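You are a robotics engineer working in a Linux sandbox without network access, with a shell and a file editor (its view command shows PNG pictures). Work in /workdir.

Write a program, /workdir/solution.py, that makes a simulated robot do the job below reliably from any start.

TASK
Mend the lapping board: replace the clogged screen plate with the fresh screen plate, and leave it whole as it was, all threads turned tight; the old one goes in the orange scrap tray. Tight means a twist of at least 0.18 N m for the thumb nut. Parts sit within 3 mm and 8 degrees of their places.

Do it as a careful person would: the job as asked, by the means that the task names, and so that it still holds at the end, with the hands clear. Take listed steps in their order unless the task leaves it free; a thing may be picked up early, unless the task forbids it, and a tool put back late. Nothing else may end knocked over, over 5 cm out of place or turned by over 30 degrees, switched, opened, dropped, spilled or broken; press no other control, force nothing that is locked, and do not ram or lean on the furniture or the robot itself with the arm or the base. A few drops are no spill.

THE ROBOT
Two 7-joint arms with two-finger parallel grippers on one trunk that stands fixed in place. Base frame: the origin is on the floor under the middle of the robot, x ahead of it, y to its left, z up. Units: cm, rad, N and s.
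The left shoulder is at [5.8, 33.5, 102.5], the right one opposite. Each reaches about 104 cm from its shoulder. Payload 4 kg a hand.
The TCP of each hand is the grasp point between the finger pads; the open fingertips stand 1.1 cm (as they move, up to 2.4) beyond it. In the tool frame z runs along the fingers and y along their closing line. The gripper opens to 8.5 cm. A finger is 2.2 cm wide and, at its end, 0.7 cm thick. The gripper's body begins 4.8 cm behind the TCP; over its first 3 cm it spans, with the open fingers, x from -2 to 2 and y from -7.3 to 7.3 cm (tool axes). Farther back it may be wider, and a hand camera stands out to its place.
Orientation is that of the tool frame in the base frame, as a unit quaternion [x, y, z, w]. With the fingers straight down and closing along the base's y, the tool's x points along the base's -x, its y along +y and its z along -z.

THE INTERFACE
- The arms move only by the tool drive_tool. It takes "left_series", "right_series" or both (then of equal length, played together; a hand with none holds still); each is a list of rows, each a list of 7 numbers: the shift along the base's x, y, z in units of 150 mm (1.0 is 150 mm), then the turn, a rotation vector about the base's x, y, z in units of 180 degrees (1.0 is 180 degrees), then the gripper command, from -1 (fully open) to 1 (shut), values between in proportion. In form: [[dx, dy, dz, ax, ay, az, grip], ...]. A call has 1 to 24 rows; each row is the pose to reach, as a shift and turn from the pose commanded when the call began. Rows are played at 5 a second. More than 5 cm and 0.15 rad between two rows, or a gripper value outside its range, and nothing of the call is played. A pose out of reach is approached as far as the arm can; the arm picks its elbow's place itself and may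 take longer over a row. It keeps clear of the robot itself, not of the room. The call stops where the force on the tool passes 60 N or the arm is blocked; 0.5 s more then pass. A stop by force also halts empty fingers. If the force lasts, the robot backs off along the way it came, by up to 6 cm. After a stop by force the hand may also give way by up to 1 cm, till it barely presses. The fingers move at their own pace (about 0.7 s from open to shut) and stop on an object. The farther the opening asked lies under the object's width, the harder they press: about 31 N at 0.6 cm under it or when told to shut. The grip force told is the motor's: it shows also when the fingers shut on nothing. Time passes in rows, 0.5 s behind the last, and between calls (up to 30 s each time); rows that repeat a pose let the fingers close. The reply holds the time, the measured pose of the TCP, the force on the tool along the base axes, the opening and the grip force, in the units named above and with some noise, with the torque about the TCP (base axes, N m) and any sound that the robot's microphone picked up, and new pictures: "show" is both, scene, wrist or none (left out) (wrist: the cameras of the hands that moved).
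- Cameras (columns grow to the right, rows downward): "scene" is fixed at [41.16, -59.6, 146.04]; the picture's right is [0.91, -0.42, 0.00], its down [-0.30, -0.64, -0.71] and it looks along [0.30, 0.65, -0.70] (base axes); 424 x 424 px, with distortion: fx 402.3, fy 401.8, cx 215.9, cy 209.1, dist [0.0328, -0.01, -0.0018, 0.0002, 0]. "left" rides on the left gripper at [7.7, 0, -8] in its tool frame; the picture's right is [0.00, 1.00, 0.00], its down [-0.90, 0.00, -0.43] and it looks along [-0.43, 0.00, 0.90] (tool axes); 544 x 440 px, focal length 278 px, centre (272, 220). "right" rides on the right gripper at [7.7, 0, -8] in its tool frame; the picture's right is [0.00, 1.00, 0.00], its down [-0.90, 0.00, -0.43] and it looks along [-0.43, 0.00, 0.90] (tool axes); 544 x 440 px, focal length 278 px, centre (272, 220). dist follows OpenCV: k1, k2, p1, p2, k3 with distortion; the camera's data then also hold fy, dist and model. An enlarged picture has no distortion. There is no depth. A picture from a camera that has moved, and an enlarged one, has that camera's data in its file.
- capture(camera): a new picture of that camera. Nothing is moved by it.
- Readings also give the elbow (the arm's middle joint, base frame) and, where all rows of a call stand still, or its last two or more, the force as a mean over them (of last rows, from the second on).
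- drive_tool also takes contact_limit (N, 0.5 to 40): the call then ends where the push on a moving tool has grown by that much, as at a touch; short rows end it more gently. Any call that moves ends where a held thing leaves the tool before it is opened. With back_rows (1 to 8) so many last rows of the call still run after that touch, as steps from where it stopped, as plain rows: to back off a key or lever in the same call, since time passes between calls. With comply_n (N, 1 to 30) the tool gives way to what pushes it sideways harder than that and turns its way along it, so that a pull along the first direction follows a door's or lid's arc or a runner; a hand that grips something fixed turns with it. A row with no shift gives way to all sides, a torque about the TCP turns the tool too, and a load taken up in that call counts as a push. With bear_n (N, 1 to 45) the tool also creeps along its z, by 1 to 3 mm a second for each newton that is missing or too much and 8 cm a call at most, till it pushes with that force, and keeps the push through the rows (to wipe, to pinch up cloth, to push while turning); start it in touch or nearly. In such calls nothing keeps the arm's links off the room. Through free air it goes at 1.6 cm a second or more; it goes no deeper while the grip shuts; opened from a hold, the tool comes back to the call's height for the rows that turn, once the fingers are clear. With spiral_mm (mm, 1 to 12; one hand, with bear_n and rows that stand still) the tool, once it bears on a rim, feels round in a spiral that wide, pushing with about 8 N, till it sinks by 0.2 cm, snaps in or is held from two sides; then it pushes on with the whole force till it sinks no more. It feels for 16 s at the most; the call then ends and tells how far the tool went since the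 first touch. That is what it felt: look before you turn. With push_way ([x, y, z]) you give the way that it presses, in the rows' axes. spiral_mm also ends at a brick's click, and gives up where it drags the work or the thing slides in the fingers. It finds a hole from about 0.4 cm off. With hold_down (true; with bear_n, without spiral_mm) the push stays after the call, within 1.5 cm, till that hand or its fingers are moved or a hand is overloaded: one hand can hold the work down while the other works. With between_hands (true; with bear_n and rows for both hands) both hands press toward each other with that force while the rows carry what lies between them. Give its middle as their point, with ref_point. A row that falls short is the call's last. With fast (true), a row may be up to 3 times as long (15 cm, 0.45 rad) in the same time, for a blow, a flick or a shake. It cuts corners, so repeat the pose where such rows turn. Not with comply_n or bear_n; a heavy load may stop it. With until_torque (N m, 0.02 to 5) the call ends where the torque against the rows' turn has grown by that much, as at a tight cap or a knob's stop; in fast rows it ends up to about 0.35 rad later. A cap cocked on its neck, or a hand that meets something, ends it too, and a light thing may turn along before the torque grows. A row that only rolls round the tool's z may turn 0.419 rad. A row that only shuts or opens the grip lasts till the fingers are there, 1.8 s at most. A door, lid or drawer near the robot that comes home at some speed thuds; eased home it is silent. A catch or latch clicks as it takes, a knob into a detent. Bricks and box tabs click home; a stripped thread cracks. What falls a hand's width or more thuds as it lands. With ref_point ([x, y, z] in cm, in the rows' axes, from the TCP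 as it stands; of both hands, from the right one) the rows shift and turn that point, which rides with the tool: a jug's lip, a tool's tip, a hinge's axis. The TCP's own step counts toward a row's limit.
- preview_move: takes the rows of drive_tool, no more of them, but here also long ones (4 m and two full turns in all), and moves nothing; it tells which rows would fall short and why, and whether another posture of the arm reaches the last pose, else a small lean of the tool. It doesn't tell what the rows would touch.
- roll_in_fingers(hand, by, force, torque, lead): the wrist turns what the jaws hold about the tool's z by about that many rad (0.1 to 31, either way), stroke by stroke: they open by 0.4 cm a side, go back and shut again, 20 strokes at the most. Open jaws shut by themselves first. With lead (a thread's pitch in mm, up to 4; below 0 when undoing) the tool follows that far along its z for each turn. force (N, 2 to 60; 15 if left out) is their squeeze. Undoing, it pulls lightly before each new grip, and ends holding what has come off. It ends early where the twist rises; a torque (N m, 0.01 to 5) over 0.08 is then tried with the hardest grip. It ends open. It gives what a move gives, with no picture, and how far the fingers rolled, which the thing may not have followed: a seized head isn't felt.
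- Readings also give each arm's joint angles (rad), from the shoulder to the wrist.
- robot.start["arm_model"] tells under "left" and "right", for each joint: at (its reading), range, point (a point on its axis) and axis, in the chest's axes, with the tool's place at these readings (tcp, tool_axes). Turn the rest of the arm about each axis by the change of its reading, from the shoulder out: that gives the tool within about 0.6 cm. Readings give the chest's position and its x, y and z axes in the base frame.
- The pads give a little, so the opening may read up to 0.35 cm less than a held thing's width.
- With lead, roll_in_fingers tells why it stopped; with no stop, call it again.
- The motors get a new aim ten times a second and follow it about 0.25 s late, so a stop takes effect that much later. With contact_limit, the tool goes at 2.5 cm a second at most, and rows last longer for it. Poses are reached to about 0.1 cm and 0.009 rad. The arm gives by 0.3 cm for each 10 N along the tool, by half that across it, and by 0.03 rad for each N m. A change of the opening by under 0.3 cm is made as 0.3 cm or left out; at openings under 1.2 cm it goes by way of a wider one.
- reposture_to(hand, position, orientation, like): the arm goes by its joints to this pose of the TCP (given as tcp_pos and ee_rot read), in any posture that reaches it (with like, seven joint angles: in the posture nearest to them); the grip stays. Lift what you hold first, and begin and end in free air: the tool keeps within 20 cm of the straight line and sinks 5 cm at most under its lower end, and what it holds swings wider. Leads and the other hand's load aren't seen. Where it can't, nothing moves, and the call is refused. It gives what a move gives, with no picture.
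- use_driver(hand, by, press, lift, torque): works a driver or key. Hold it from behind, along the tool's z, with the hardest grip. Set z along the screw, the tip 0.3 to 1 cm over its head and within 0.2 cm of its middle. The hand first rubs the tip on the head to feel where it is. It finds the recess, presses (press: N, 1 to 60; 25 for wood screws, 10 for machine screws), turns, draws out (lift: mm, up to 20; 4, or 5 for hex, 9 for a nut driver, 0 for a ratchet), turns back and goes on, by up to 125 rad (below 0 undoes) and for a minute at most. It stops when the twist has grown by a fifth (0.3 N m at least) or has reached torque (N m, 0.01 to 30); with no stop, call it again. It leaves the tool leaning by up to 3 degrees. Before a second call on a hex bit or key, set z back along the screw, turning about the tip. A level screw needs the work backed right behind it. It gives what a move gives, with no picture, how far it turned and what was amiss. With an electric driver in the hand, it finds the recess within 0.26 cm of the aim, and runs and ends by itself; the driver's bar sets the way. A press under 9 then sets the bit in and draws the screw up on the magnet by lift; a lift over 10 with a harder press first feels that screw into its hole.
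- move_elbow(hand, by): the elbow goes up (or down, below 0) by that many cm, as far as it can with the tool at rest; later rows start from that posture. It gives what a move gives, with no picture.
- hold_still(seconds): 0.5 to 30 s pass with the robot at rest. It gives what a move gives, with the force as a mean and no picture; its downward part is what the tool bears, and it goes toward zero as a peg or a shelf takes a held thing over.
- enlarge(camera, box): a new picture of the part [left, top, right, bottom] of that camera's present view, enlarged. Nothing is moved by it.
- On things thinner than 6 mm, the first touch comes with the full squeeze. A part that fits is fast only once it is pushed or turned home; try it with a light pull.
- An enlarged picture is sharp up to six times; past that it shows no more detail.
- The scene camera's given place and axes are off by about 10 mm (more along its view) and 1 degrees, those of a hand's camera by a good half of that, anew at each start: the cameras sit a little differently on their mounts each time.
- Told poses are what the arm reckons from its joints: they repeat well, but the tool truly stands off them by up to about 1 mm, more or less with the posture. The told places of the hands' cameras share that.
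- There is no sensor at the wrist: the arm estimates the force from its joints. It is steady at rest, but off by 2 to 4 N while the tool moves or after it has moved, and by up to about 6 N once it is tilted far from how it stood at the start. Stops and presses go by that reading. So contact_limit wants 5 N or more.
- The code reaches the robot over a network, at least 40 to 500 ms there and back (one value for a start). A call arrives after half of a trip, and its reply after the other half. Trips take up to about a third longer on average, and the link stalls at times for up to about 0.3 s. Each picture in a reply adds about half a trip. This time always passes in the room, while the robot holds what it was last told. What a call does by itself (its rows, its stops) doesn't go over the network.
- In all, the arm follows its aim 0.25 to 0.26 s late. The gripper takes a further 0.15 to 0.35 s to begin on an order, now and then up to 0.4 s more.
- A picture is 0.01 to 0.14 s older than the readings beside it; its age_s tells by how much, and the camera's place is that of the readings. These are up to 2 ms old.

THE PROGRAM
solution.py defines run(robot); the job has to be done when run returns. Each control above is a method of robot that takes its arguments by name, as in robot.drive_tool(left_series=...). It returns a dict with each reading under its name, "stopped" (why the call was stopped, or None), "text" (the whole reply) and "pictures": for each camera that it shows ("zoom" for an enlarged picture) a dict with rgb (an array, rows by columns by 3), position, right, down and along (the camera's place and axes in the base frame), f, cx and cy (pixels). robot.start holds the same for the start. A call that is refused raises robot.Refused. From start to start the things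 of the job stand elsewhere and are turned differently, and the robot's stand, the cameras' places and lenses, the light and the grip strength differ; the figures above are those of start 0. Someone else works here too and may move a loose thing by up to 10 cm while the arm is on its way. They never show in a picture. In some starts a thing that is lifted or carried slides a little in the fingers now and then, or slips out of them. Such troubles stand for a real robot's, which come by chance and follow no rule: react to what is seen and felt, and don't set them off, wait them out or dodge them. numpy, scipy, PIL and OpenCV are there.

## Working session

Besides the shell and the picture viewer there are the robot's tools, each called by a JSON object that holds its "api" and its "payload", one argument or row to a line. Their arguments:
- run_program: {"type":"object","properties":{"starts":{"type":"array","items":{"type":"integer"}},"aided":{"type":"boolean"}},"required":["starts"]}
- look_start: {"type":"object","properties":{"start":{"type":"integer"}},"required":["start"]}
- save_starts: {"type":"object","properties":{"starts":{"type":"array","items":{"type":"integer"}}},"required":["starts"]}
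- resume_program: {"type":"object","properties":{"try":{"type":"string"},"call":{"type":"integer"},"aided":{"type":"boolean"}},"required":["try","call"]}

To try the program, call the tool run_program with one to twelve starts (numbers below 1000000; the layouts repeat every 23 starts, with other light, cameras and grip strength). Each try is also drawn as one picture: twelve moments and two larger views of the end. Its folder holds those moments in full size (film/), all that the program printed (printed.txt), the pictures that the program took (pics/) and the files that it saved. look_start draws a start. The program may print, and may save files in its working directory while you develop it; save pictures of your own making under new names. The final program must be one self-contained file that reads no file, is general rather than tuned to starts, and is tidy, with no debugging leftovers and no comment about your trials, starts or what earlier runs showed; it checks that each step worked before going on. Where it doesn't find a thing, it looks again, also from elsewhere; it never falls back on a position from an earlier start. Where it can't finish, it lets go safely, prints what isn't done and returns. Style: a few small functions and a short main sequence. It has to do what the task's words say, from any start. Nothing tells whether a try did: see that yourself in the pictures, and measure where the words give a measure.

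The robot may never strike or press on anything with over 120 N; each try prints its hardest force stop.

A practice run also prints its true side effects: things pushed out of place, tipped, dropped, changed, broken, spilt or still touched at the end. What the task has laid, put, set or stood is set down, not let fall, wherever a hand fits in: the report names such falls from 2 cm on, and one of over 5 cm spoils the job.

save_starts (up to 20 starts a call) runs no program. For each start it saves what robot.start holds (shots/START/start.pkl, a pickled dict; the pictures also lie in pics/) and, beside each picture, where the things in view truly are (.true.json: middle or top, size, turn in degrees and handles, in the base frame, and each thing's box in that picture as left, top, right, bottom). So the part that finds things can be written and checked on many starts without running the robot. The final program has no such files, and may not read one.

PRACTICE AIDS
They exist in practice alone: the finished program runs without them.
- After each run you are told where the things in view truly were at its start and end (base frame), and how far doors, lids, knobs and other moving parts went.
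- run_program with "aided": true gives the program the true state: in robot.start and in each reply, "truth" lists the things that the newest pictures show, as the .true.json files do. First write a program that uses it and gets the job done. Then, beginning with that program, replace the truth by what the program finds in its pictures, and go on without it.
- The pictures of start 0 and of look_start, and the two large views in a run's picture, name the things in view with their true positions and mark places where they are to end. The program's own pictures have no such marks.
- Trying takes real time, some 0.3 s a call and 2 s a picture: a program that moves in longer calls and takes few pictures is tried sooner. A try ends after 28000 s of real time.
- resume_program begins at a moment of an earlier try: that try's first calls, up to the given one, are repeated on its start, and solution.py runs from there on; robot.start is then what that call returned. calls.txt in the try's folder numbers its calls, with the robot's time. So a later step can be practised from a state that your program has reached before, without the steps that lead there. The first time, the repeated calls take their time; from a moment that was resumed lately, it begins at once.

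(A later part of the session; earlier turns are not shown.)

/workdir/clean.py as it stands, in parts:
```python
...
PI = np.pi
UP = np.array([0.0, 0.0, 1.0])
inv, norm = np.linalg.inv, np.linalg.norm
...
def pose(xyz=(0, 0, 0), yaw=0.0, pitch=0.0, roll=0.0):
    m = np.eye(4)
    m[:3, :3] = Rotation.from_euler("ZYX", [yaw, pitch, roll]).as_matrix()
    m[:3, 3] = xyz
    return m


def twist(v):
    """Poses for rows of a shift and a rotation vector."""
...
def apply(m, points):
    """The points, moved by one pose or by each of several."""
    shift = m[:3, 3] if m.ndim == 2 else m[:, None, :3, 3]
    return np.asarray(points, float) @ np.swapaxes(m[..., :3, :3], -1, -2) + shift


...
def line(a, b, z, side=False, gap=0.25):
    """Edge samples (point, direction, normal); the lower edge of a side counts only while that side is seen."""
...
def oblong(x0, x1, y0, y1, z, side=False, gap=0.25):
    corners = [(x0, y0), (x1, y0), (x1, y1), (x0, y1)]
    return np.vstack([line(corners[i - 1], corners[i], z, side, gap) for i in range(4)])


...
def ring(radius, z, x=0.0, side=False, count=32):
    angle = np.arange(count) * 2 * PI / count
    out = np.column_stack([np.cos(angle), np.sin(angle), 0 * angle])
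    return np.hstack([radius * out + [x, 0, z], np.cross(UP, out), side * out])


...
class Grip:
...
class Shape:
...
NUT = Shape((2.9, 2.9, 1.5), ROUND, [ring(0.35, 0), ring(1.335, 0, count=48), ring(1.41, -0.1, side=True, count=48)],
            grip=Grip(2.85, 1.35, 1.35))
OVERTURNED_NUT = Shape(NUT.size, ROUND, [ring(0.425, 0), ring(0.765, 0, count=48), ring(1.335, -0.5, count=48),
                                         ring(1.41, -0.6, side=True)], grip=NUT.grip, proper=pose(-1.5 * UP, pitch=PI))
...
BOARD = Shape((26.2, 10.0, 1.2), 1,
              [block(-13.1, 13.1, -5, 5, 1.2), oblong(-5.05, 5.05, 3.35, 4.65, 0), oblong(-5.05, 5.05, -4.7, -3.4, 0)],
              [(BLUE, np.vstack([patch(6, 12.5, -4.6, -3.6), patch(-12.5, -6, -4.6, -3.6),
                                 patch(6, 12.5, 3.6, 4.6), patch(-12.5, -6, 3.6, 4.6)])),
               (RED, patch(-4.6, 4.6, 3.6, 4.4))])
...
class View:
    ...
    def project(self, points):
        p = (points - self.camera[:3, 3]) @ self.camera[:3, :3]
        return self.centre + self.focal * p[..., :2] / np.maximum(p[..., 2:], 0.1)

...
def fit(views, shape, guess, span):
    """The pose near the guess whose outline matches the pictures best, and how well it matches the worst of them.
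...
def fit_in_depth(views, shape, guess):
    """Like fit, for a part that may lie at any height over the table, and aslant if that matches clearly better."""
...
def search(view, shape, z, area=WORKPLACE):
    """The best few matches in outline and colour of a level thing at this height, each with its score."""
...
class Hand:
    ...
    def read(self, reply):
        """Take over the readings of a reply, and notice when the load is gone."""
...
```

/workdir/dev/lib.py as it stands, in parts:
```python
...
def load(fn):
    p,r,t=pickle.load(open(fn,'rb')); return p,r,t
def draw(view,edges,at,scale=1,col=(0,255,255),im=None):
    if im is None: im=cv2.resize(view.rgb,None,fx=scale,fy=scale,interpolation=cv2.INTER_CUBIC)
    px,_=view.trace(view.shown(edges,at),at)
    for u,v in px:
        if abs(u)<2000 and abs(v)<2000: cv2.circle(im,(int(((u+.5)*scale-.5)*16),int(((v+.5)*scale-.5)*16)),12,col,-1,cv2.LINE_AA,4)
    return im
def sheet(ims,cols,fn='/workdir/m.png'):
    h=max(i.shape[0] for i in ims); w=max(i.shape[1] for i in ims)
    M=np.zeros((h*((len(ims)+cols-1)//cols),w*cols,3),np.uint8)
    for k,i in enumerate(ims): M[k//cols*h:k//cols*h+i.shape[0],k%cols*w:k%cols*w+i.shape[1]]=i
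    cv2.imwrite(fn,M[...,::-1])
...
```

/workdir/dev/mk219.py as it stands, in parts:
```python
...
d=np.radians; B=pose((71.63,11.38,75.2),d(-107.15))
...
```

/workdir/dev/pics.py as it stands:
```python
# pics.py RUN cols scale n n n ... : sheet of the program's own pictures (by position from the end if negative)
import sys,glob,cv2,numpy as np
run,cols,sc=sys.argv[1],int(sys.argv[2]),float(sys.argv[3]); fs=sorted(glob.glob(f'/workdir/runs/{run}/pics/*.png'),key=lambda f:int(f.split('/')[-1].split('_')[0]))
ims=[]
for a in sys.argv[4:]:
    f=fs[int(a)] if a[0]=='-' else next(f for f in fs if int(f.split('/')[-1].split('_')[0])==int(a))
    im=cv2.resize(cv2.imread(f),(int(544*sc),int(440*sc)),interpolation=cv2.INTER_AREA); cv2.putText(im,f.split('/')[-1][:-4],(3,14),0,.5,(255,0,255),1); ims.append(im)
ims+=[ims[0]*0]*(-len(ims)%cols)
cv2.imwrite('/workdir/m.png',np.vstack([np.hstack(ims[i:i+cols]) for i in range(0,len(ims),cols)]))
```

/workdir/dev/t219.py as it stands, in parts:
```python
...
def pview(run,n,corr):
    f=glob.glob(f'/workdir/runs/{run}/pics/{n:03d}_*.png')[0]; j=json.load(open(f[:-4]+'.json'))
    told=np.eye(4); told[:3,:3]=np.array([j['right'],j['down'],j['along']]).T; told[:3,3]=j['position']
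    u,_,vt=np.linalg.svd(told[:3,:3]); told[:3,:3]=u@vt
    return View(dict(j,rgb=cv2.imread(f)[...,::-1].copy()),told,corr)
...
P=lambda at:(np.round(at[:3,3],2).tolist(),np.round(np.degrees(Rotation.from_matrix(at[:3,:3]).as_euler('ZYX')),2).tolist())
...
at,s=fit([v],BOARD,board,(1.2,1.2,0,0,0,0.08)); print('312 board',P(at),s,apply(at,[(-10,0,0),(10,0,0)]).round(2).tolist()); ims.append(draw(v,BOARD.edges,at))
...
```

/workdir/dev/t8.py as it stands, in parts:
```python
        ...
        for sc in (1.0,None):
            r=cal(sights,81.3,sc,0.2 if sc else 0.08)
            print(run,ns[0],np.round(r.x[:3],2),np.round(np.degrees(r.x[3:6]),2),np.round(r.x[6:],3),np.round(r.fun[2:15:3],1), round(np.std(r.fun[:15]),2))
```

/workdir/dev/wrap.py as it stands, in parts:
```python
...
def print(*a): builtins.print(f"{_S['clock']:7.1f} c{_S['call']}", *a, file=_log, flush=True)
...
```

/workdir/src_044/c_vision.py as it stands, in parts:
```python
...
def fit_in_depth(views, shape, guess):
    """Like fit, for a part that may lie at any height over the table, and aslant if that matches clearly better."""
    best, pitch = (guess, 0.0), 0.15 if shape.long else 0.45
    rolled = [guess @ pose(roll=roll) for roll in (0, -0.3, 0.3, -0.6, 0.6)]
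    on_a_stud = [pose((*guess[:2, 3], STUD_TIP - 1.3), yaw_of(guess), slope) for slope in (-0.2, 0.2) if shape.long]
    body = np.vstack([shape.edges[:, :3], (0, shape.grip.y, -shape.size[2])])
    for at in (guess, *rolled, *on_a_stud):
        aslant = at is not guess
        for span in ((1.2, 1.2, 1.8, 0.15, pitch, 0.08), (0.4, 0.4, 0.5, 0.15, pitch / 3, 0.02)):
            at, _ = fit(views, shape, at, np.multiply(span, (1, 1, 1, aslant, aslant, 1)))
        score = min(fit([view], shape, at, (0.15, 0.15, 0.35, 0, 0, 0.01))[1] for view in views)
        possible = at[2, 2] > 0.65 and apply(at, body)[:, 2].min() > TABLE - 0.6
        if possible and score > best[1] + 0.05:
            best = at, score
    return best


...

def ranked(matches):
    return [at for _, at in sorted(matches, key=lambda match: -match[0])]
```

```bash
cd /workdir && cat dev/wrap.py; cat dev/lib.py; ls runs/032_start194 | head -50; ls runs/044_start240 | head; ls runs/044_start240/pics | tr '\n' ' ' | cut -c1-4000
```

```text
# ================= development wrapper =================
import builtins, pickle, time, traceback, json
_log = open('log.txt', 'w')
_S = {'clock': 0, 'truth': None, 'n': 0, 'call': 0, 'fit': 0}
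def print(*a): builtins.print(f"{_S['clock']:7.1f} c{_S['call']}", *a, file=_log, flush=True)
def _r(v, n=2): return np.round(np.asarray(v, float), n).tolist()
def _p(at):
    return f"{_r(at[:3,3])} {_r(np.degrees(Rotation.from_matrix(at[:3,:3]).as_euler('ZYX')),1)}"
_read = Hand.read
def read(self, reply):
    _S['clock'] = reply.get('clock', 0); _S['last'] = reply
    if reply.get('stopped'):
        print('   stop', self.side, reply[self.side + '_tcp_pos'], 'F', reply[self.side + '_wrist_force'], 'w', reply[self.side + '_gripper_width'], reply['stopped'].split(';')[0].replace('the force on the tool changed by as much as was asked', 'contact'))
    extra = [l for l in reply.get('text', '').split('\n') if l and not l.startswith(('clock', 'left_', 'right_', 'chest', 'stopped')) and 'joints allow' not in l]
    if extra and not reply.get('pictures'): print('   TEXT', extra)
    _S.setdefault('J' + self.side, []).append(reply[self.side + '_joint angles'])
    return _read(self, reply)
Hand.read = read
def _truth(name, at):
    t = _S['truth'] or []
    t = t['things'] if isinstance(t, dict) else t
    c = [x for x in t if x['name'] == name and 'centre' in x]
    if not c: return ''
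    x = min(c, key=lambda x: np.linalg.norm(np.array(x['centre'][:2]) - at[:2, 3]))
    return f"| true {x['centre']} yaw {x['yaw']} tilt {x['tilt']}"
_fit = fit
def fit(views, shape, guess, span):
    t0 = time.process_time(); at, score = _fit(views, shape, guess, span); _S['fit'] += 1; view = views[-1]
    name = next((k for k, v in globals().items() if v is shape), '?')
    tn = {'OVERTURNED_NUT': 'thumb nut', 'OVERTURNED_FENCE': 'guide fence', 'FENCE_ON_EDGE': 'guide fence', 'NUT': 'thumb nut', 'COLLAR': 'nylon collar', 'CLAMP': 'screen clamp', 'FENCE': 'guide fence', 'BOARD': 'lapping board', 'TRAY': 'scrap tray', 'OLD_PLATE': 'clogged screen plate', 'FRESH_PLATE': 'fresh screen plate'}.get(name)
    d = inv(guess) @ at
    if _S.get('deep'): return at, score
    print(f"  fit{_S['fit']} {name}{'*' * (len(views) - 1)} {score:.2f} {_p(at)} d={_r(d[:3,3])} {_r(np.degrees(rotvec(d)),1)}", _truth(tn, at))
    ok, jpg = cv2.imencode('.png', view.rgb)
    pickle.dump(dict(png=jpg, told=view.told, camera=view.camera, focal=view.focal, centre=view.centre, boxes=view.boxes, name=name, guess=guess, span=span, at=at, score=score, truth=_S['truth']), open(f"fit{_S['fit']:03d}.pkl", 'wb'))
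    return at, score
_deep = fit_in_depth
def fit_in_depth(views, shape, guess):
    _S['deep'] = True; t0 = time.process_time(); at, score = _deep(views, shape, guess); _S['deep'] = False
    name = next((k for k, v in globals().items() if v is shape), '?')
    for view in views:
        _S['fit'] += 1; ok, jpg = cv2.imencode('.png', view.rgb)
        pickle.dump(dict(png=jpg, told=view.told, camera=view.camera, focal=view.focal, centre=view.centre, boxes=view.boxes, name=name, guess=guess, at=at, score=score, truth=_S['truth']), open(f"fit{_S['fit']:03d}.pkl", 'wb'))
    print(f"  deep{_S['fit']} {name} {score:.2f} {_p(at)} {time.process_time() - t0:.1f}s", _truth({'NUT': 'thumb nut', 'FENCE': 'guide fence', 'CLAMP': 'screen clamp', 'COLLAR': 'nylon collar'}.get(name), at))
    return at, score
_search = search
def search(view, shape, z, area=WORKPLACE):
    t0 = time.process_time(); found = _search(view, shape, z, area); _S['n'] += 1
    name = next((k for k, v in globals().items() if v is shape), '?')
    print(f"  search{_S['n']} {name} z={z:.1f}", [(round(float(s), 2), _r(at[:2, 3], 1)) for s, at in found], f"{time.process_time()-t0:.1f}s")
    ok, jpg = cv2.imencode('.png', view.rgb)
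    pickle.dump(dict(png=jpg, told=view.told, camera=view.camera, focal=view.focal, centre=view.centre, boxes=view.boxes, name=name, z=z, area=area, at=found[0][1] if found else None, score=found[0][0] if found else 0, truth=_S['truth']), open(f"search{_S['n']:03d}.pkl", 'wb'))
    return found
def _trace(cls, name, after=None):
    f = getattr(cls, name)
    def g(self, *a, **k):
        print(name.upper(), [x.name if isinstance(x, Thing) else x.side if isinstance(x, Hand) else _p(x) if isinstance(x, np.ndarray) and x.shape == (4, 4) else x for x in a])
        r = f(self, *a, **k)
        if after: print('  ->', after(self, r))
        return r
    setattr(cls, name, g)
for _n in ('park', 'scrap', 'mount', 'unscrew', 'tighten', 'look_for', 'draw_near', 'stray_part', 'turn_over'): _trace(Bench, _n)
_trace(Hand, 'stand', lambda s, r: f"{s.side} {_p(s.at)} {s.joints}")
_trace(Bench, 'calibrate', lambda s, r: f"{_r(s.hand.correction[:3,3])} {_r(np.degrees(rotvec(s.hand.correction)))}")
_trace(Hand, 'let_go', lambda s, r: _p(s.at) + (f' {s.joints}' if s.at[2, 2] < 0.75 else ''))
_trace(Hand, 'take', lambda s, r: f"{s.side} {_p(s.at)} w {s.width} gf {_S['last'][s.side+'_grip_force']} stretch {s.stretch(s.at):.1f}")
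_study = Hand.study_load
def study_load(self, **k):
    h = self.hold; _study(self, **k)
    if h is not self.hold:
        d = inv(h) @ self.hold; print('SLID' if norm(d[:3, 3]) > 0.45 or norm(rotvec(d)) > 0.035 or not self.load.shape.long else 'seen', self.load.name, 'hand-frame', _r((self.hold - h)[:3, 3]), _r(np.degrees(rotvec(d)), 1))
Hand.study_load = study_load
_stroke = Hand.stroke
def stroke(self, *a, **k):
    r = _stroke(self, *a, **k); L = _S['last']
    print('   stroke', _r(self.coordinates(self.at)), 'w', self.width, 'F', L[self.side + '_wrist_force'], 'T', L[self.side + '_wrist_torque'], 'j7', L[self.side + '_joint angles'][6])
    return r
Hand.stroke = stroke
_plan = Bench.plan
def plan(self, thing, goal=None):
    t0 = time.process_time(); r = _plan(self, thing, goal); print('  plan', thing.name, r[0].side, _p(r[1]), f"{time.process_time()-t0:.1f}s"); return r
Bench.plan = plan
_free_spot = Bench.free_spot
def free_spot(self, hand, thing, hold):
    r = _free_spot(self, hand, thing, hold); print('  spot', thing.name, _p(r)); return r
Bench.free_spot = free_spot
class _Robot:
    def __init__(self, robot): self._r = robot; self.start = robot.start; self.Refused = robot.Refused
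    def __getattr__(self, name):
        def f(**k):
            _S['call'] += 1
            r = getattr(self._r, name)(**k)
            if r.get('truth') and r.get('pictures'): _S['truth'] = r['truth']
            return r
        return f
_persist = Bench.persist
def persist(self, failure, step, *a):
    r = _persist(self, failure, step, *a)
    state = dict(things=[(t.at, t.seated) for t in self.things], table=self.table, kept=[(k.name, k.at) for k in self.reserved[:1]], hand=self.hands.index(self.hand),
                 hands=[(h.correction, h.calibrated, h.opening, self.things.index(h.load) if h.load else None, (h.hold, h.bias)) for h in self.hands])
    pickle.dump(state, open(f"state{_S['call']:04d}.pkl", 'wb'))
    return r
Bench.persist = persist
def restore(bench, state):
    for t, (at, seated) in zip(bench.things, state['things']): t.at, t.seated = at, seated
    bench.table = state['table']; bench.reserved = [Thing(n, FENCE, at=k) for n, k in state['kept']]; bench.hand = bench.hands[state['hand']]
    for h, (c, ok, opening, load, hold) in zip(bench.hands, state['hands']):
        h.correction, h.calibrated, h.opening, h.load, (h.hold, h.bias) = c, ok, opening, None if load is None else bench.things[load], hold
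_run = run
def run(robot):
    try: _run(_Robot(robot))
    except Exception:
        print(traceback.format_exc()); raise
    for side in ('left', 'right'): print('joints', side, _r(np.min(_S['J' + side], 0)), _r(np.max(_S['J' + side], 0)))
    print('END', f'cpu {time.process_time():.0f}')
_unfold = Hand.unfold
def unfold(self):
    j = self.joints; _unfold(self)
    if min(j[1], j[5]) <= 0: print('NOTE unfold', self.side, j, '->', self.joints, _p(self.at))
Hand.unfold = unfold
_trace(Hand, 'hangs_up', lambda s, r: f"{'NOTE hangs' if r else 'in'} {s.load.name} {_p(s.load.at)} hand {_p(s.at)}")
import glob,pickle,json
for f in sorted(glob.glob('/workdir/src/[a-c]_*.py')): exec(compile(open(f).read(),f,'exec'))
def load(fn):
    p,r,t=pickle.load(open(fn,'rb')); return p,r,t
def draw(view,edges,at,scale=1,col=(0,255,255),im=None):
    if im is None: im=cv2.resize(view.rgb,None,fx=scale,fy=scale,interpolation=cv2.INTER_CUBIC)
    px,_=view.trace(view.shown(edges,at),at)
    for u,v in px:
        if abs(u)<2000 and abs(v)<2000: cv2.circle(im,(int(((u+.5)*scale-.5)*16),int(((v+.5)*scale-.5)*16)),12,col,-1,cv2.LINE_AA,4)
    return im
def sheet(ims,cols,fn='/workdir/m.png'):
    h=max(i.shape[0] for i in ims); w=max(i.shape[1] for i in ims)
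    M=np.zeros((h*((len(ims)+cols-1)//cols),w*cols,3),np.uint8)
    for k,i in enumerate(ims): M[k//cols*h:k//cols*h+i.shape[0],k%cols*w:k%cols*w+i.shape[1]]=i
    cv2.imwrite(fn,M[...,::-1])
def things(t,name):
    t=t['things'] if isinstance(t,dict) else t
    return [x for x in t if x['name']==name]
def loadfit(run,n,kind='fit'):
    d=pickle.load(open(f'/workdir/runs/{run}/{kind}{n:03d}.pkl','rb'))
    rgb=cv2.imdecode(d['png'],1)
    v=View(dict(f=d['focal'],cx=d['centre'][0]+.5,cy=d['centre'][1]+.5,rgb=rgb),d['told'],inv(d['told'])@d['camera'],d['boxes'])
    return v,globals().get(d['name']),d
calls.txt
film.png
fit001.pkl
fit002.pkl
fit003.pkl
fit004.pkl
fit005.pkl
fit006.pkl
fit007.pkl
fit008.pkl
fit009.pkl
fit010.pkl
fit011.pkl
fit012.pkl
fit013.pkl
fit014.pkl
fit015.pkl
fit016.pkl
fit017.pkl
fit018.pkl
fit019.pkl
fit020.pkl
fit021.pkl
fit022.pkl
fit023.pkl
fit024.pkl
fit025.pkl
fit026.pkl
fit027.pkl
fit028.pkl
fit029.pkl
fit030.pkl
fit031.pkl
fit032.pkl
fit033.pkl
fit034.pkl
fit035.pkl
fit036.pkl
fit037.pkl
fit038.pkl
fit039.pkl
fit040.pkl
fit041.pkl
fit042.pkl
fit043.pkl
fit044.pkl
fit045.pkl
fit046.pkl
fit047.pkl
fit048.pkl
calls.txt
film
film.png
pics
printed.txt
solution.py
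000_left.json 000_left.png 000_right.json 000_right.png 000_scene.json 000_scene.png 004_right.json 004_right.png 008_left.json 008_left.png 010_right.json 010_right.png 013_left.json 013_left.png 018_zoom.json 018_zoom.png 021_zoom.json 021_zoom.png 023_zoom.json 023_zoom.png 026_zoom.json 026_zoom.png 028_zoom.json 028_zoom.png 034_zoom.json 034_zoom.png 036_zoom.json 036_zoom.png 039_zoom.json 039_zoom.png 041_zoom.json 041_zoom.png 044_zoom.json 044_zoom.png 046_zoom.json 046_zoom.png 047_zoom.json 047_zoom.png 060_right.json 060_right.png 063_zoom.json 063_zoom.png 065_zoom.json 065_zoom.png 067_zoom.json 067_zoom.png 068_zoom.json 068_zoom.png 100_zoom.json 100_zoom.png 104_zoom.json 104_zoom.png 111_zoom.json 111_zoom.png 113_zoom.json 113_zoom.png 114_zoom.json 114_zoom.png 122_zoom.json 122_zoom.png 125_zoom.json 125_zoom.png 134_zoom.json 134_zoom.png 138_zoom.json 138_zoom.png 139_zoom.json 139_zoom.png 167_zoom.json 167_zoom.png 170_zoom.json 170_zoom.png 178_zoom.json 178_zoom.png 180_zoom.json 180_zoom.png 181_zoom.json 181_zoom.png 186_zoom.json 186_zoom.png 189_zoom.json 189_zoom.png 198_zoom.json 198_zoom.png 202_zoom.json 202_zoom.png 203_zoom.json 203_zoom.png 211_zoom.json 211_zoom.png 214_zoom.json 214_zoom.png 223_zoom.json 223_zoom.png 226_zoom.json 226_zoom.png 227_zoom.json 227_zoom.png 234_zoom.json 234_zoom.png 237_zoom.json 237_zoom.png 248_zoom.json 248_zoom.png 250_zoom.json 250_zoom.png 251_zoom.json 251_zoom.png 255_zoom.json 255_zoom.png 258_zoom.json 258_zoom.png 268_zoom.json 268_zoom.png 270_zoom.json 270_zoom.png 271_zoom.json 271_zoom.png 276_zoom.json 276_zoom.png 280_zoom.json 280_zoom.png 282_zoom.json 282_zoom.png 292_zoom.json 292_zoom.png 293_zoom.json 293_zoom.png 298_zoom.json 298_zoom.png 305_zoom.json 305_zoom.png 308_zoom.json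 308_zoom.png 309_zoom.json 309_zoom.png 311_zoom.json 311_zoom.png 313_zoom.json 313_zoom.png 317_zoom.json 317_zoom.png 322_zoom.json 322_zoom.png 323_zoom.json 323_zoom.png 327_zoom.json 327_zoom.png 334_zoom.json 334_zoom.png 338_zoom.json 338_zoom.png 339_zoom.json 339_zoom.png 340_zoom.json 340_zoom.png 342_zoom.json 342_zoom.png 349_zoom.json 349_zoom.png 350_zoom.json 350_zoom.png 352_zoom.json 352_zoom.png 358_zoom.json 358_zoom.png 362_zoom.json 362_zoom.png 363_zoom.json 363_zoom.png 364_zoom.json 364_zoom.png 366_zoom.json 366_zoom.png 376_zoom.json 376_zoom.png 377_zoom.json 377_zoom.png 379_zoom.json 379_zoom.png 384_zoom.json 384_zoom.png 388_zoom.json 388_zoom.png 389_zoom.json 389_zoom.png 390_zoom.json 390_zoom.png 391_zoom.json 391_zoom.png 393_zoom.json 393_zoom.png 395_zoom.json 395_zoom.png 401_zoom.json 401_zoom.png 406_zoom.json 406_zoom.png 407_zoom.json 407_zoom.png 409_zoom.json 409_zoom.png 417_zoom.json 417_zoom.png 424_left.json 424_left.png 426_zoom.json 426_zoom.png 428_zoom.json 428_zoom.png 430_zoom.json 430_zoom.png 438_zoom.json 438_zoom.png 441_zoom.json 441_zoom.png 442_zoom.json 442_zoom.png 443_zoom.json 443_zoom.png 445_zoom.json 445_zoom.png 454_zoom.json 454_zoom.png 455_zoom.json 455_zoom.png 457_zoom.json 457_zoom.png 467_zoom.json 467_zoom.png 469_left.json 469_left.png 471_zoom.json 471_zoom.png 473_zoom.json 473_zoom.png 475_zoom.json 475_zoom.png 482_zoom.json 482_zoom.png 485_zoom.json 485_zoom.png 494_zoom.json 494_zoom.png 496_zoom.json 496_zoom.png 500_zoom.json 500_zoom.png 503_zoom.json 503_zoom.png 504_zoom.json 504_zoom.png 505_zoom.json 505_zoom.png 507_zoom.json 507_zoom.png 516_zoom.json 516_zoom.png 517_zoom.json 517_zoom.png 519_zoom.json 519_zoom.png 520_zoom.json 520_zoom.png 546_zoom.json 546_zoom.png 547_zoom.json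 547_zoom.png 551_zoom.json 551_zoom.png 558_zoom.json 558_zoom.png 561_zoom.json 561_zoom.png 562_zoom.json 562_zoom.png 563_zoom.json 563_zoom.png 565_zoom.json 565_zoom.png 574_zoom.json 574_zoom.png 575_zoom.json 575_zoom.png 578_zoom.json 578_zoom.png 585_zoom.json 585_zoom.png 590_right.json 590_right.png 592_zoom.json 592_zoom.png 594_zoom.json 594_zoom.png 596_zoom.json 596_z
```

```bash
cd /workdir && cat runs/044_start240/printed.txt; sed -n 520,545p runs/044_start240/calls.txt | cut -c1-200
```

```text
Trying again: the nylon collar has left the fingers.
Trying again: the fingers have not got the thumb nut.
Trying again: the thumb nut was not where it was expected.
Trying again: the thumb nut has left the fingers.
Not finished: the thumb nut is nowhere to be seen. Not on the board: thumb nut.
520 1182.3 s drive_tool
521 1183.9 s drive_tool
522 1184.1 s enlarge
523 1184.7 s enlarge
524 1186.6 s drive_tool
525 1186.8 s enlarge
526 1188.4 s drive_tool
527 1189.7 s drive_tool
528 1191.0 s drive_tool
529 1192.3 s drive_tool
530 1197.2 s drive_tool
531 1199.0 s drive_tool
532 1199.2 s enlarge
533 1202.0 s drive_tool
534 1203.3 s drive_tool
535 1204.8 s drive_tool
536 1206.7 s drive_tool
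537 1206.9 s capture
538 1209.6 s drive_tool
539 1209.8 s enlarge
540 1211.8 s drive_tool
541 1212.1 s enlarge
542 1227.1 s drive_tool
543 1227.3 s enlarge
544 1229.3 s drive_tool
545 1229.5 s enlarge
```

```bash
cd /workdir && ls runs/044_start240/pics/*.png | sed 's/.*\///; s/.png//' | awk -F_ '$1>=570' | tr '\n' ' '; python3 dev/pics.py 044_start240 3 0.9 590 596 598 611 613 626
```

```text
574_zoom 575_zoom 578_zoom 585_zoom 590_right 592_zoom 594_zoom 596_zoom 598_zoom 601_right 603_zoom 605_right 607_zoom 609_zoom 611_zoom 613_zoom 615_right 617_zoom 619_zoom 624_left 626_zoom 628_zoom 632_right 636_left 640_right 642_zoom 644_zoom 647_zoom 649_zoom 651_zoom 653_zoom 657_left 659_zoom 661_zoom 
```

View /workdir/m.png

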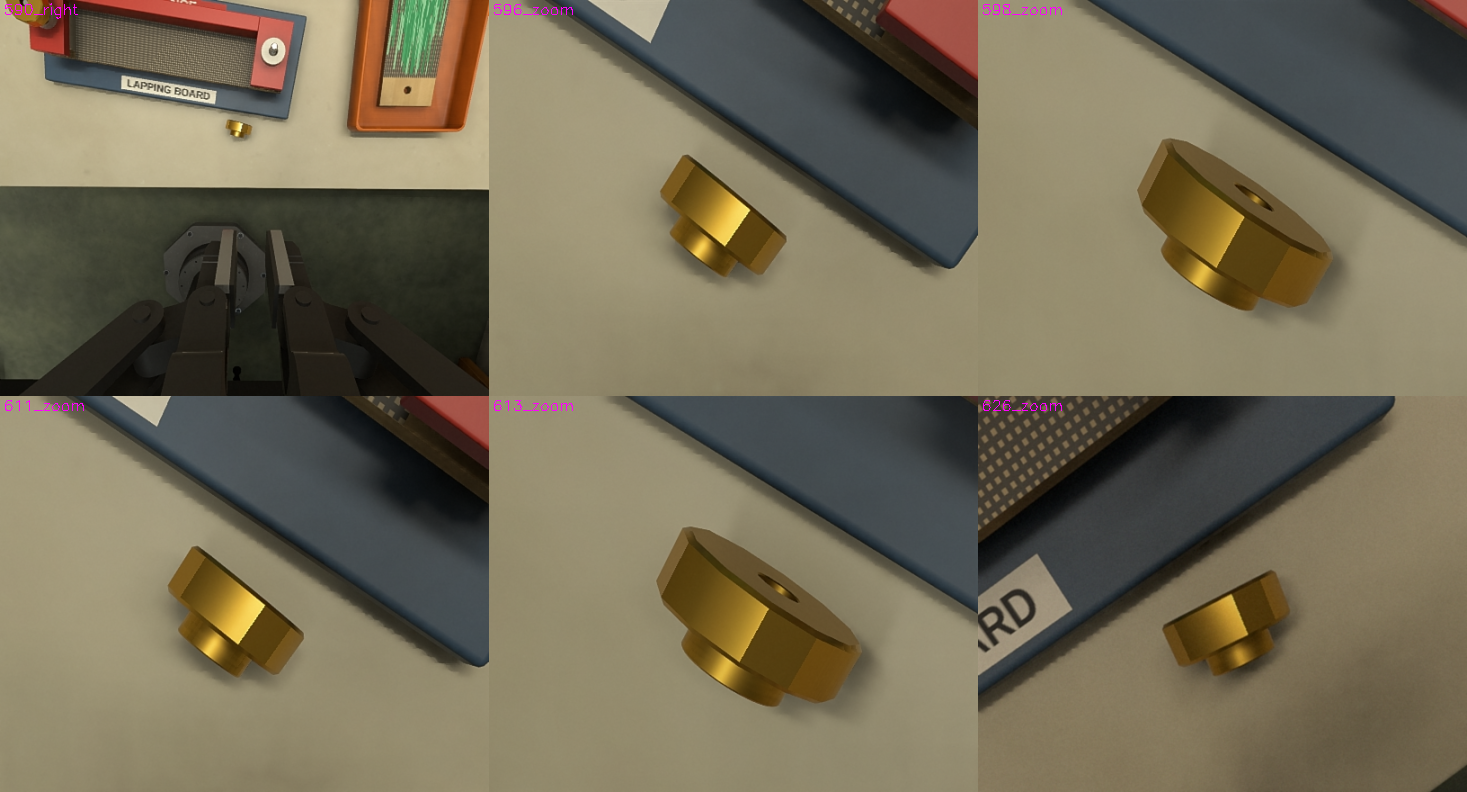

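```bash
cd /workdir
cat > dev/t240.py <<'EOF'
exec(open('/workdir/dev/t219.py').read().split("run='039")[0]); run='044_start240'
def cal(ns,nut):
    corr=np.eye(4); sights=[]; height=81.3
    def misfit(x):
        gaps = [apply(inv(told @ twist(x[:6])), (*x[6:], height)) for told, _ in sights]
        gaps = [np.r_[(p[:2] - q[:2] * p[2] / q[2]) / 0.02, (p[2] - q[2]) / 0.2] for p, (_, q) in zip(gaps, sights)]
        return np.r_[np.ravel(gaps), x[:3] / 0.6, x[3:6] / 0.012]
    for n in ns:
        v=pview(run,n,corr); at,s=fit([v],NUT,nut,(2.2,2.2,1.2,0,0,0)); sights.append((v.told,apply(inv(v.camera),at[:3,3])))
        so=least_squares(misfit,np.r_[np.zeros(6),at[:2,3]]); corr,nut=twist(so.x[:6]),pose((*so.x[6:],height))
    print(so.x.round(3),np.std(so.fun[:-6])); return corr
if __name__=='__main__':
    for n in (18,34):
        v=pview(run,n,np.eye(4)); print(n,P(v.told), v.told[:3,3]+v.told[:3,2]*0, v.centre, v.focal)
    v=pview(run,4,np.eye(4)); print([(round(s,2),P(a)) for s,a in search(v,BOARD,75.2)])
    for n in (590,601,605,615,624,632,636,640,657):
        v=pview(run,n,np.eye(4)); c=v.camera[:3,3]; d=c-(60.4,-12,75.5); print(n,c.round(1),'slope',(d[:2]/d[2]).round(2),v.project(np.array([60.4,-12,75.5])).round())
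EOF
python3 dev/t240.py
```

```text
18 ([67.6, -15.27, 98.27], [-73.77, -0.09, 154.74]) [ 67.6  -15.27  98.27] [268.9 568.9] 719.5
34 ([71.98, 3.98, 98.36], [-113.89, 0.06, 154.67]) [71.98  3.98 98.36] [280.9 593.4] 750.4
[(np.float64(0.52), ([69.8, -5.89, 75.2], [-104.32, 0.0, 0.0]))]
590 [ 60.  -13.  104.4] slope [-0.01 -0.03] [261. 147.]
601 [ 52.   -9.9 104.3] slope [-0.29  0.07] [293.  58.]
605 [ 68.  -15.8 104.4] slope [ 0.26 -0.13] [234. 223.]
615 [ 60.  -30.9 104.3] slope [-0.01 -0.66] [ 83. 144.]
624 [ 60.    4.9 104.4] slope [-0.01  0.59] [440. 147.]
632 [ 46.  -30.9 104.3] slope [-0.5  -0.66] [ 55. -21.]
636 [ 46.    5.  104.4] slope [-0.5   0.59] [464. -19.]
640 [ 74.  -30.9 104.4] slope [ 0.47 -0.65] [103. 274.]
657 [ 74.    5.  104.4] slope [0.47 0.59] [422. 275.]
```

```bash
cd /workdir && cat > dev/t240b.py <<'EOF'
__name__='x'; exec(open('/workdir/dev/t240.py').read())
import time
B=pose((69.8,-5.89,75.2),np.radians(-104.32))
R=cal((18,21,23,26,28),B@pose((10,0,6.1))); L=cal((34,36,39,41,44),B@pose((-10,0,6.1)))
pickle.dump((L,R),open('/workdir/dev/cal240.pkl','wb'))
EOF
python3 dev/t240b.py
cat > dev/t240c.py <<'EOF'
__name__='x'; exec(open('/workdir/dev/t240.py').read())
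import time
L,R=pickle.load(open('/workdir/dev/cal240.pkl','rb'))
def drum(radius,x0,x1,z):
    turn=pose(z*UP,pitch=PI/2)
    rims=np.vstack([ring(radius,x,side=True,count=64) for x in (x0,x1)])
    return np.hstack([apply(turn,rims[:,:3]),rims[:,3:6]@turn[:3,:3].T,rims[:,6:]@turn[:3,:3].T])
fl=lambda r,x0,x1,z:[line((x0,y),(x1,y),z,gap=0.05) for y in (-r,r)]
NE=Shape((1.5,2.85,2.85),1,[drum(1.41,-0.25,0.75,-1.41),drum(0.765,-0.75,-0.75,-1.41)[:64],*fl(1.4,-0.15,0.65,-1.41),*fl(0.765,-0.75,-0.25,-1.41)],grip=Grip(2.85,1.9,2.7))
at0=pose((60.4,-12,76.85),np.radians(-14))
ims=[]
for pair,c in (((596,598),R),((611,613),R),((626,628),L)):
    vs=[pview(run,n,c) for n in pair]; t=time.time()
    at,s=fit(vs[:1],NE,pose((60.7,-12.2,76.5),1.0),(0.8,0.8,1.0,0,0,PI)); print(P(at),round(s,2),round(time.time()-t,1))
    at,s=fit_in_depth(vs,NE,at); print('  deep',P(at),round(s,2),round(time.time()-t,1))
    ims+=[draw(v,NE.edges,at) for v in vs]
    for sh in (NUT,OVERTURNED_NUT): print('  flat',fit_in_depth(vs,sh,pose((60.4,-12,75.5)))[1])
sheet(ims,3)
EOF
python3 dev/t240c.py
```

```text
[-2.3400e-01  1.0600e-01  4.3300e-01 -3.0000e-03 -1.0000e-02 -3.0000e-03
  6.7058e+01 -1.5331e+01] 0.2609823005674903
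[ 1.3600e-01  1.0100e-01  7.4700e-01 -6.0000e-03  7.0000e-03 -4.0000e-03
  7.1755e+01  3.9130e+00] 0.20714305470119473
([60.41, -11.93, 76.76], [-14.81, 0.0, 0.0]) 0.72 0.2
  deep ([60.41, -11.92, 76.66], [-14.73, 0.0, 0.0]) 0.64 5.9
  flat 0.23085450011859254
  flat 0.207003274137135
([60.39, -11.93, 76.83], [-14.73, 0.0, 0.0]) 0.71 0.3
  deep ([60.4, -11.9, 76.57], [-14.78, 0.0, 0.0]) 0.62 5.8
  flat 0.22372465265098287
  flat 0.21083141375877246
([60.31, -12.13, 76.64], [-14.46, 0.0, 0.0]) 0.73 0.4
  deep ([60.3, -12.13, 76.6], [-15.22, 0.0, 0.0]) 0.63 6.3
  flat 0.27268287674692965
  flat 0.2979412846546304
```

View /workdir/m.png

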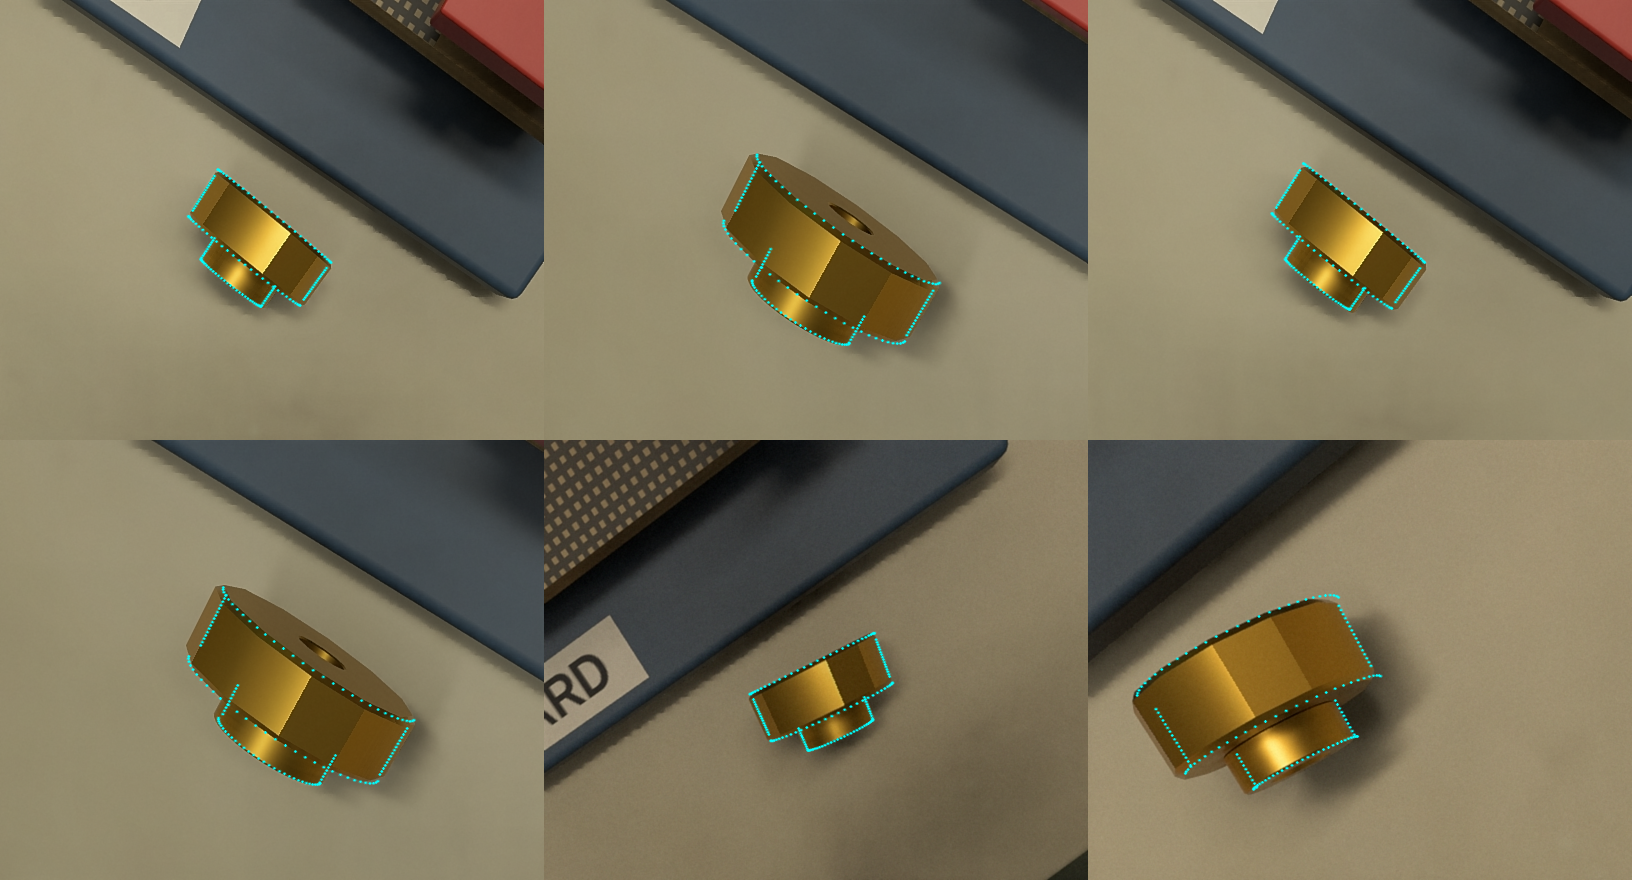

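```bash
cd /workdir && cat > dev/t240d.py <<'EOF'
__name__='x'; exec(open('/workdir/dev/t240.py').read())
import time, dataclasses
L,R=pickle.load(open('/workdir/dev/cal240.pkl','rb'))
def drum(radius,x0,x1,z):
    turn=pose(z*UP,pitch=PI/2)
    rims=np.vstack([ring(radius,x,side=True,count=64) for x in (x0,x1)])
    rims=np.hstack([apply(turn,rims[:,:3]),rims[:,3:6]@turn[:3,:3].T,rims[:,6:]@turn[:3,:3].T])
    return np.vstack([rims,*(line((x0,y),(x1,y),z,gap=0.05) for y in (-radius,radius))])
NE=Shape((1.5,2.9,2.9),1,[drum(1.46,-0.15,0.65,-1.46),drum(0.765,-0.75,-0.25,-1.46)],grip=Grip(2.85,1.9,2.7))
ob=lambda x0,x1,r,g: oblong(x0,x1,-r,r,0,gap=g)
flat=NE.edges[NE.edges[:,2]>-1.47].copy(); flat[:,2]=0
models={'ortho':flat,'rect':np.vstack([ob(-0.2,0.7,1.46,.1),ob(-0.75,-0.2,0.765,.1)]),'rect1':ob(-0.2,0.7,1.46,.1)}
import inspect
src=open('/workdir/src/c_vision.py').read(); i=src.index('def search('); j=src.index('def ranked')
exec(src[i:j].replace('else 0.45','else 0.0'))
for n in (590,601,605,615,624,640,657):
    v=pview(run,n,L if n in (624,636,657) else R); c=v.camera[:3,3]; d=c-(60.4,-12,75.5); print(n,'slope',(d[:2]/d[2]).round(2))
    for k,e in list(models.items())+[('NUT',NUT.edges)]:
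        sh=dataclasses.replace(NE if k!='NUT' else NUT,edges=[e]); z=76.0; t=time.time()
        p=c+(np.array([60.4,-12,76.0])-c)*(c[2]-z)/(c[2]-76.0)
        near=search(v,sh,z,(p[:2]-3.2,p[:2]+3.2))[0]
        mid=np.array([c[0]+2,c[1]])
        al=search(v,sh,z,(mid-19,mid+19))
        print('   ',k,round(near[0],2),P(near[1]),'|',[(round(float(s),2),a[:2,3].round(0).tolist()) for s,a in al],round(time.time()-t,1))
EOF
python3 dev/t240d.py
```

```text
590 slope [-0.02 -0.03]
    ortho 0.36 ([62.36, -13.88, 76.0], [-7.06, 0.0, 0.0]) | [(0.42, [62.0, -24.0]), (0.4, [64.0, -3.0]), (0.4, [70.0, 5.0]), (0.4, [60.0, -30.0]), (0.4, [68.0, -27.0])] 0.3
    rect 0.49 ([62.36, -13.88, 76.0], [-7.06, 0.0, 0.0]) | [(0.57, [62.0, -24.0]), (0.55, [71.0, -24.0]), (0.54, [70.0, -27.0]), (0.54, [60.0, -30.0]), (0.54, [44.0, -16.0])] 0.3
    rect1 0.52 ([62.36, -13.88, 76.0], [-7.06, 0.0, 0.0]) | [(0.65, [69.0, -12.0]), (0.63, [62.0, -24.0]), (0.62, [60.0, -30.0]), (0.62, [71.0, -24.0]), (0.61, [64.0, -15.0])] 0.3
    NUT 0.52 ([60.68, -11.96, 76.0], [8.3, 0.0, 0.0]) | [(0.65, [68.0, -15.0]), (0.52, [61.0, -12.0]), (0.42, [64.0, -29.0]), (0.34, [64.0, -8.0]), (0.3, [65.0, -1.0])] 0.1
601 slope [-0.3   0.08]
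    ortho 0.34 ([62.12, -13.88, 76.0], [-7.06, 0.0, 0.0]) | [(0.41, [62.0, -24.0]), (0.38, [62.0, -14.0]), (0.38, [36.0, -13.0]), (0.37, [36.0, -8.0]), (0.37, [64.0, -7.0])] 0.4
    rect 0.44 ([62.12, -13.88, 76.0], [-7.06, 0.0, 0.0]) | [(0.56, [63.0, -24.0]), (0.54, [36.0, -13.0]), (0.52, [61.0, -15.0]), (0.51, [60.0, -27.0]), (0.5, [36.0, -8.0])] 0.4
    rect1 0.49 ([61.16, -13.88, 76.0], [-7.06, 0.0, 0.0]) | [(0.62, [61.0, -15.0]), (0.62, [63.0, -24.0]), (0.61, [36.0, -13.0]), (0.58, [60.0, -27.0]), (0.56, [63.0, -4.0])] 0.4
    NUT 0.55 ([60.08, -11.84, 76.0], [16.6, 0.0, 0.0]) | [(0.6, [60.0, -12.0]), (0.29, [38.0, -6.0]), (0.27, [64.0, -8.0]), (0.26, [64.0, -15.0]), (0.25, [39.0, -9.0])] 0.1
605 slope [ 0.26 -0.13]
    ortho 0.35 ([61.76, -12.2, 76.0], [-7.06, 0.0, 0.0]) | [(0.45, [72.0, -9.0]), (0.45, [73.0, -2.0]), (0.41, [79.0, -27.0]), (0.41, [64.0, -7.0]), (0.4, [75.0, -27.0])] 0.4
    rect 0.5 ([61.76, -12.08, 76.0], [-7.06, 0.0, 0.0]) | [(0.57, [73.0, -2.0]), (0.56, [72.0, -9.0]), (0.56, [79.0, -24.0]), (0.55, [61.0, -26.0]), (0.55, [79.0, -27.0])] 0.4
    rect1 0.58 ([61.76, -12.08, 76.0], [-7.06, 0.0, 0.0]) | [(0.65, [61.0, -26.0]), (0.64, [72.0, -9.0]), (0.63, [73.0, -2.0]), (0.62, [79.0, -24.0]), (0.62, [79.0, -27.0])] 0.4
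    NUT 0.49 ([60.56, -11.84, 76.0], [16.6, 0.0, 0.0]) | [(0.72, [67.0, -15.0]), (0.49, [61.0, -12.0]), (0.43, [65.0, -29.0]), (0.29, [64.0, -9.0]), (0.28, [72.0, -7.0])] 0.1
615 slope [-0.02 -0.66]
    ortho 0.33 ([61.88, -12.2, 76.0], [176.47, 0.0, 0.0]) | [(0.44, [66.0, -16.0]), (0.41, [69.0, -45.0]), (0.4, [71.0, -25.0]), (0.4, [71.0, -36.0]), (0.4, [62.0, -25.0])] 0.4
    rect 0.48 ([62.0, -12.08, 76.0], [176.47, 0.0, 0.0]) | [(0.6, [66.0, -16.0]), (0.56, [71.0, -25.0]), (0.56, [71.0, -36.0]), (0.55, [62.0, -24.0]), (0.54, [69.0, -45.0])] 0.3
    rect1 0.61 ([61.52, -12.2, 76.0], [-7.06, 0.0, 0.0]) | [(0.67, [66.0, -16.0]), (0.65, [71.0, -24.0]), (0.64, [71.0, -35.0]), (0.63, [62.0, -24.0]), (0.63, [63.0, -18.0])] 0.3
    NUT 0.36 ([60.44, -13.28, 76.0], [16.6, 0.0, 0.0]) | [(0.57, [68.0, -13.0]), (0.43, [64.0, -30.0]), (0.36, [60.0, -13.0]), (0.27, [46.0, -26.0]), (0.26, [70.0, -49.0])] 0.1
624 slope [-0.02  0.59]
    ortho 0.34 ([62.72, -10.88, 76.0], [-7.06, 0.0, 0.0]) | [(0.46, [68.0, 5.0]), (0.42, [65.0, -3.0]), (0.41, [64.0, -7.0]), (0.4, [65.0, 7.0]), (0.4, [70.0, -13.0])] 0.4
    rect 0.43 ([62.36, -13.88, 76.0], [0.0, 0.0, 0.0]) | [(0.58, [68.0, 5.0]), (0.56, [70.0, -13.0]), (0.54, [64.0, -3.0]), (0.53, [71.0, -3.0]), (0.53, [64.0, -8.0])] 0.4
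    rect1 0.45 ([62.0, -13.88, 76.0], [176.47, 0.0, 0.0]) | [(0.64, [68.0, 5.0]), (0.63, [70.0, -13.0]), (0.59, [64.0, -3.0]), (0.59, [64.0, -8.0]), (0.59, [70.0, -8.0])] 0.4
    NUT 0.44 ([60.8, -12.2, 76.0], [16.6, 0.0, 0.0]) | [(0.46, [60.0, -11.0]), (0.35, [64.0, -8.0]), (0.32, [66.0, 19.0]), (0.28, [65.0, -1.0]), (0.26, [72.0, 5.0])] 0.1
640 slope [ 0.47 -0.65]
    ortho 0.37 ([62.48, -12.8, 76.0], [176.47, 0.0, 0.0]) | [(0.49, [61.0, -31.0]), (0.43, [70.0, -45.0]), (0.42, [85.0, -25.0]), (0.41, [63.0, -36.0]), (0.41, [85.0, -35.0])] 0.3
    rect 0.49 ([62.48, -12.8, 76.0], [176.47, 0.0, 0.0]) | [(0.68, [61.0, -31.0]), (0.58, [85.0, -25.0]), (0.58, [85.0, -35.0]), (0.57, [69.0, -45.0]), (0.57, [58.0, -34.0])] 0.3
    rect1 0.55 ([62.6, -12.8, 76.0], [176.47, 0.0, 0.0]) | [(0.79, [61.0, -31.0]), (0.66, [69.0, -45.0]), (0.65, [85.0, -24.0]), (0.64, [85.0, -35.0]), (0.63, [58.0, -33.0])] 0.3
    NUT 0.37 ([61.28, -13.28, 76.0], [8.3, 0.0, 0.0]) | [(0.56, [66.0, -13.0]), (0.46, [65.0, -30.0]), (0.4, [84.0, -30.0]), (0.38, [61.0, -13.0]), (0.34, [79.0, -49.0])] 0.1
657 slope [0.47 0.6 ]
    ortho 0.34 ([62.0, -11.6, 76.0], [-7.06, 0.0, 0.0]) | [(0.48, [72.0, -9.0]), (0.45, [73.0, -2.0]), (0.41, [80.0, 17.0]), (0.41, [64.0, -7.0]), (0.41, [66.0, 5.0])] 0.3
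    rect 0.48 ([62.0, -11.48, 76.0], [-7.06, 0.0, 0.0]) | [(0.6, [72.0, -9.0]), (0.57, [72.0, -2.0]), (0.54, [80.0, 17.0]), (0.54, [67.0, 20.0]), (0.53, [81.0, 21.0])] 0.3
    rect1 0.54 ([62.0, -11.48, 76.0], [-7.06, 0.0, 0.0]) | [(0.69, [72.0, -9.0]), (0.65, [73.0, -2.0]), (0.63, [66.0, 5.0]), (0.63, [67.0, 20.0]), (0.61, [60.0, 15.0])] 0.3
    NUT 0.38 ([60.44, -12.32, 76.0], [24.89, 0.0, 0.0]) | [(0.56, [69.0, 4.0]), (0.4, [60.0, -12.0]), (0.35, [80.0, 16.0]), (0.33, [67.0, 19.0]), (0.33, [72.0, -7.0])] 0.1
```

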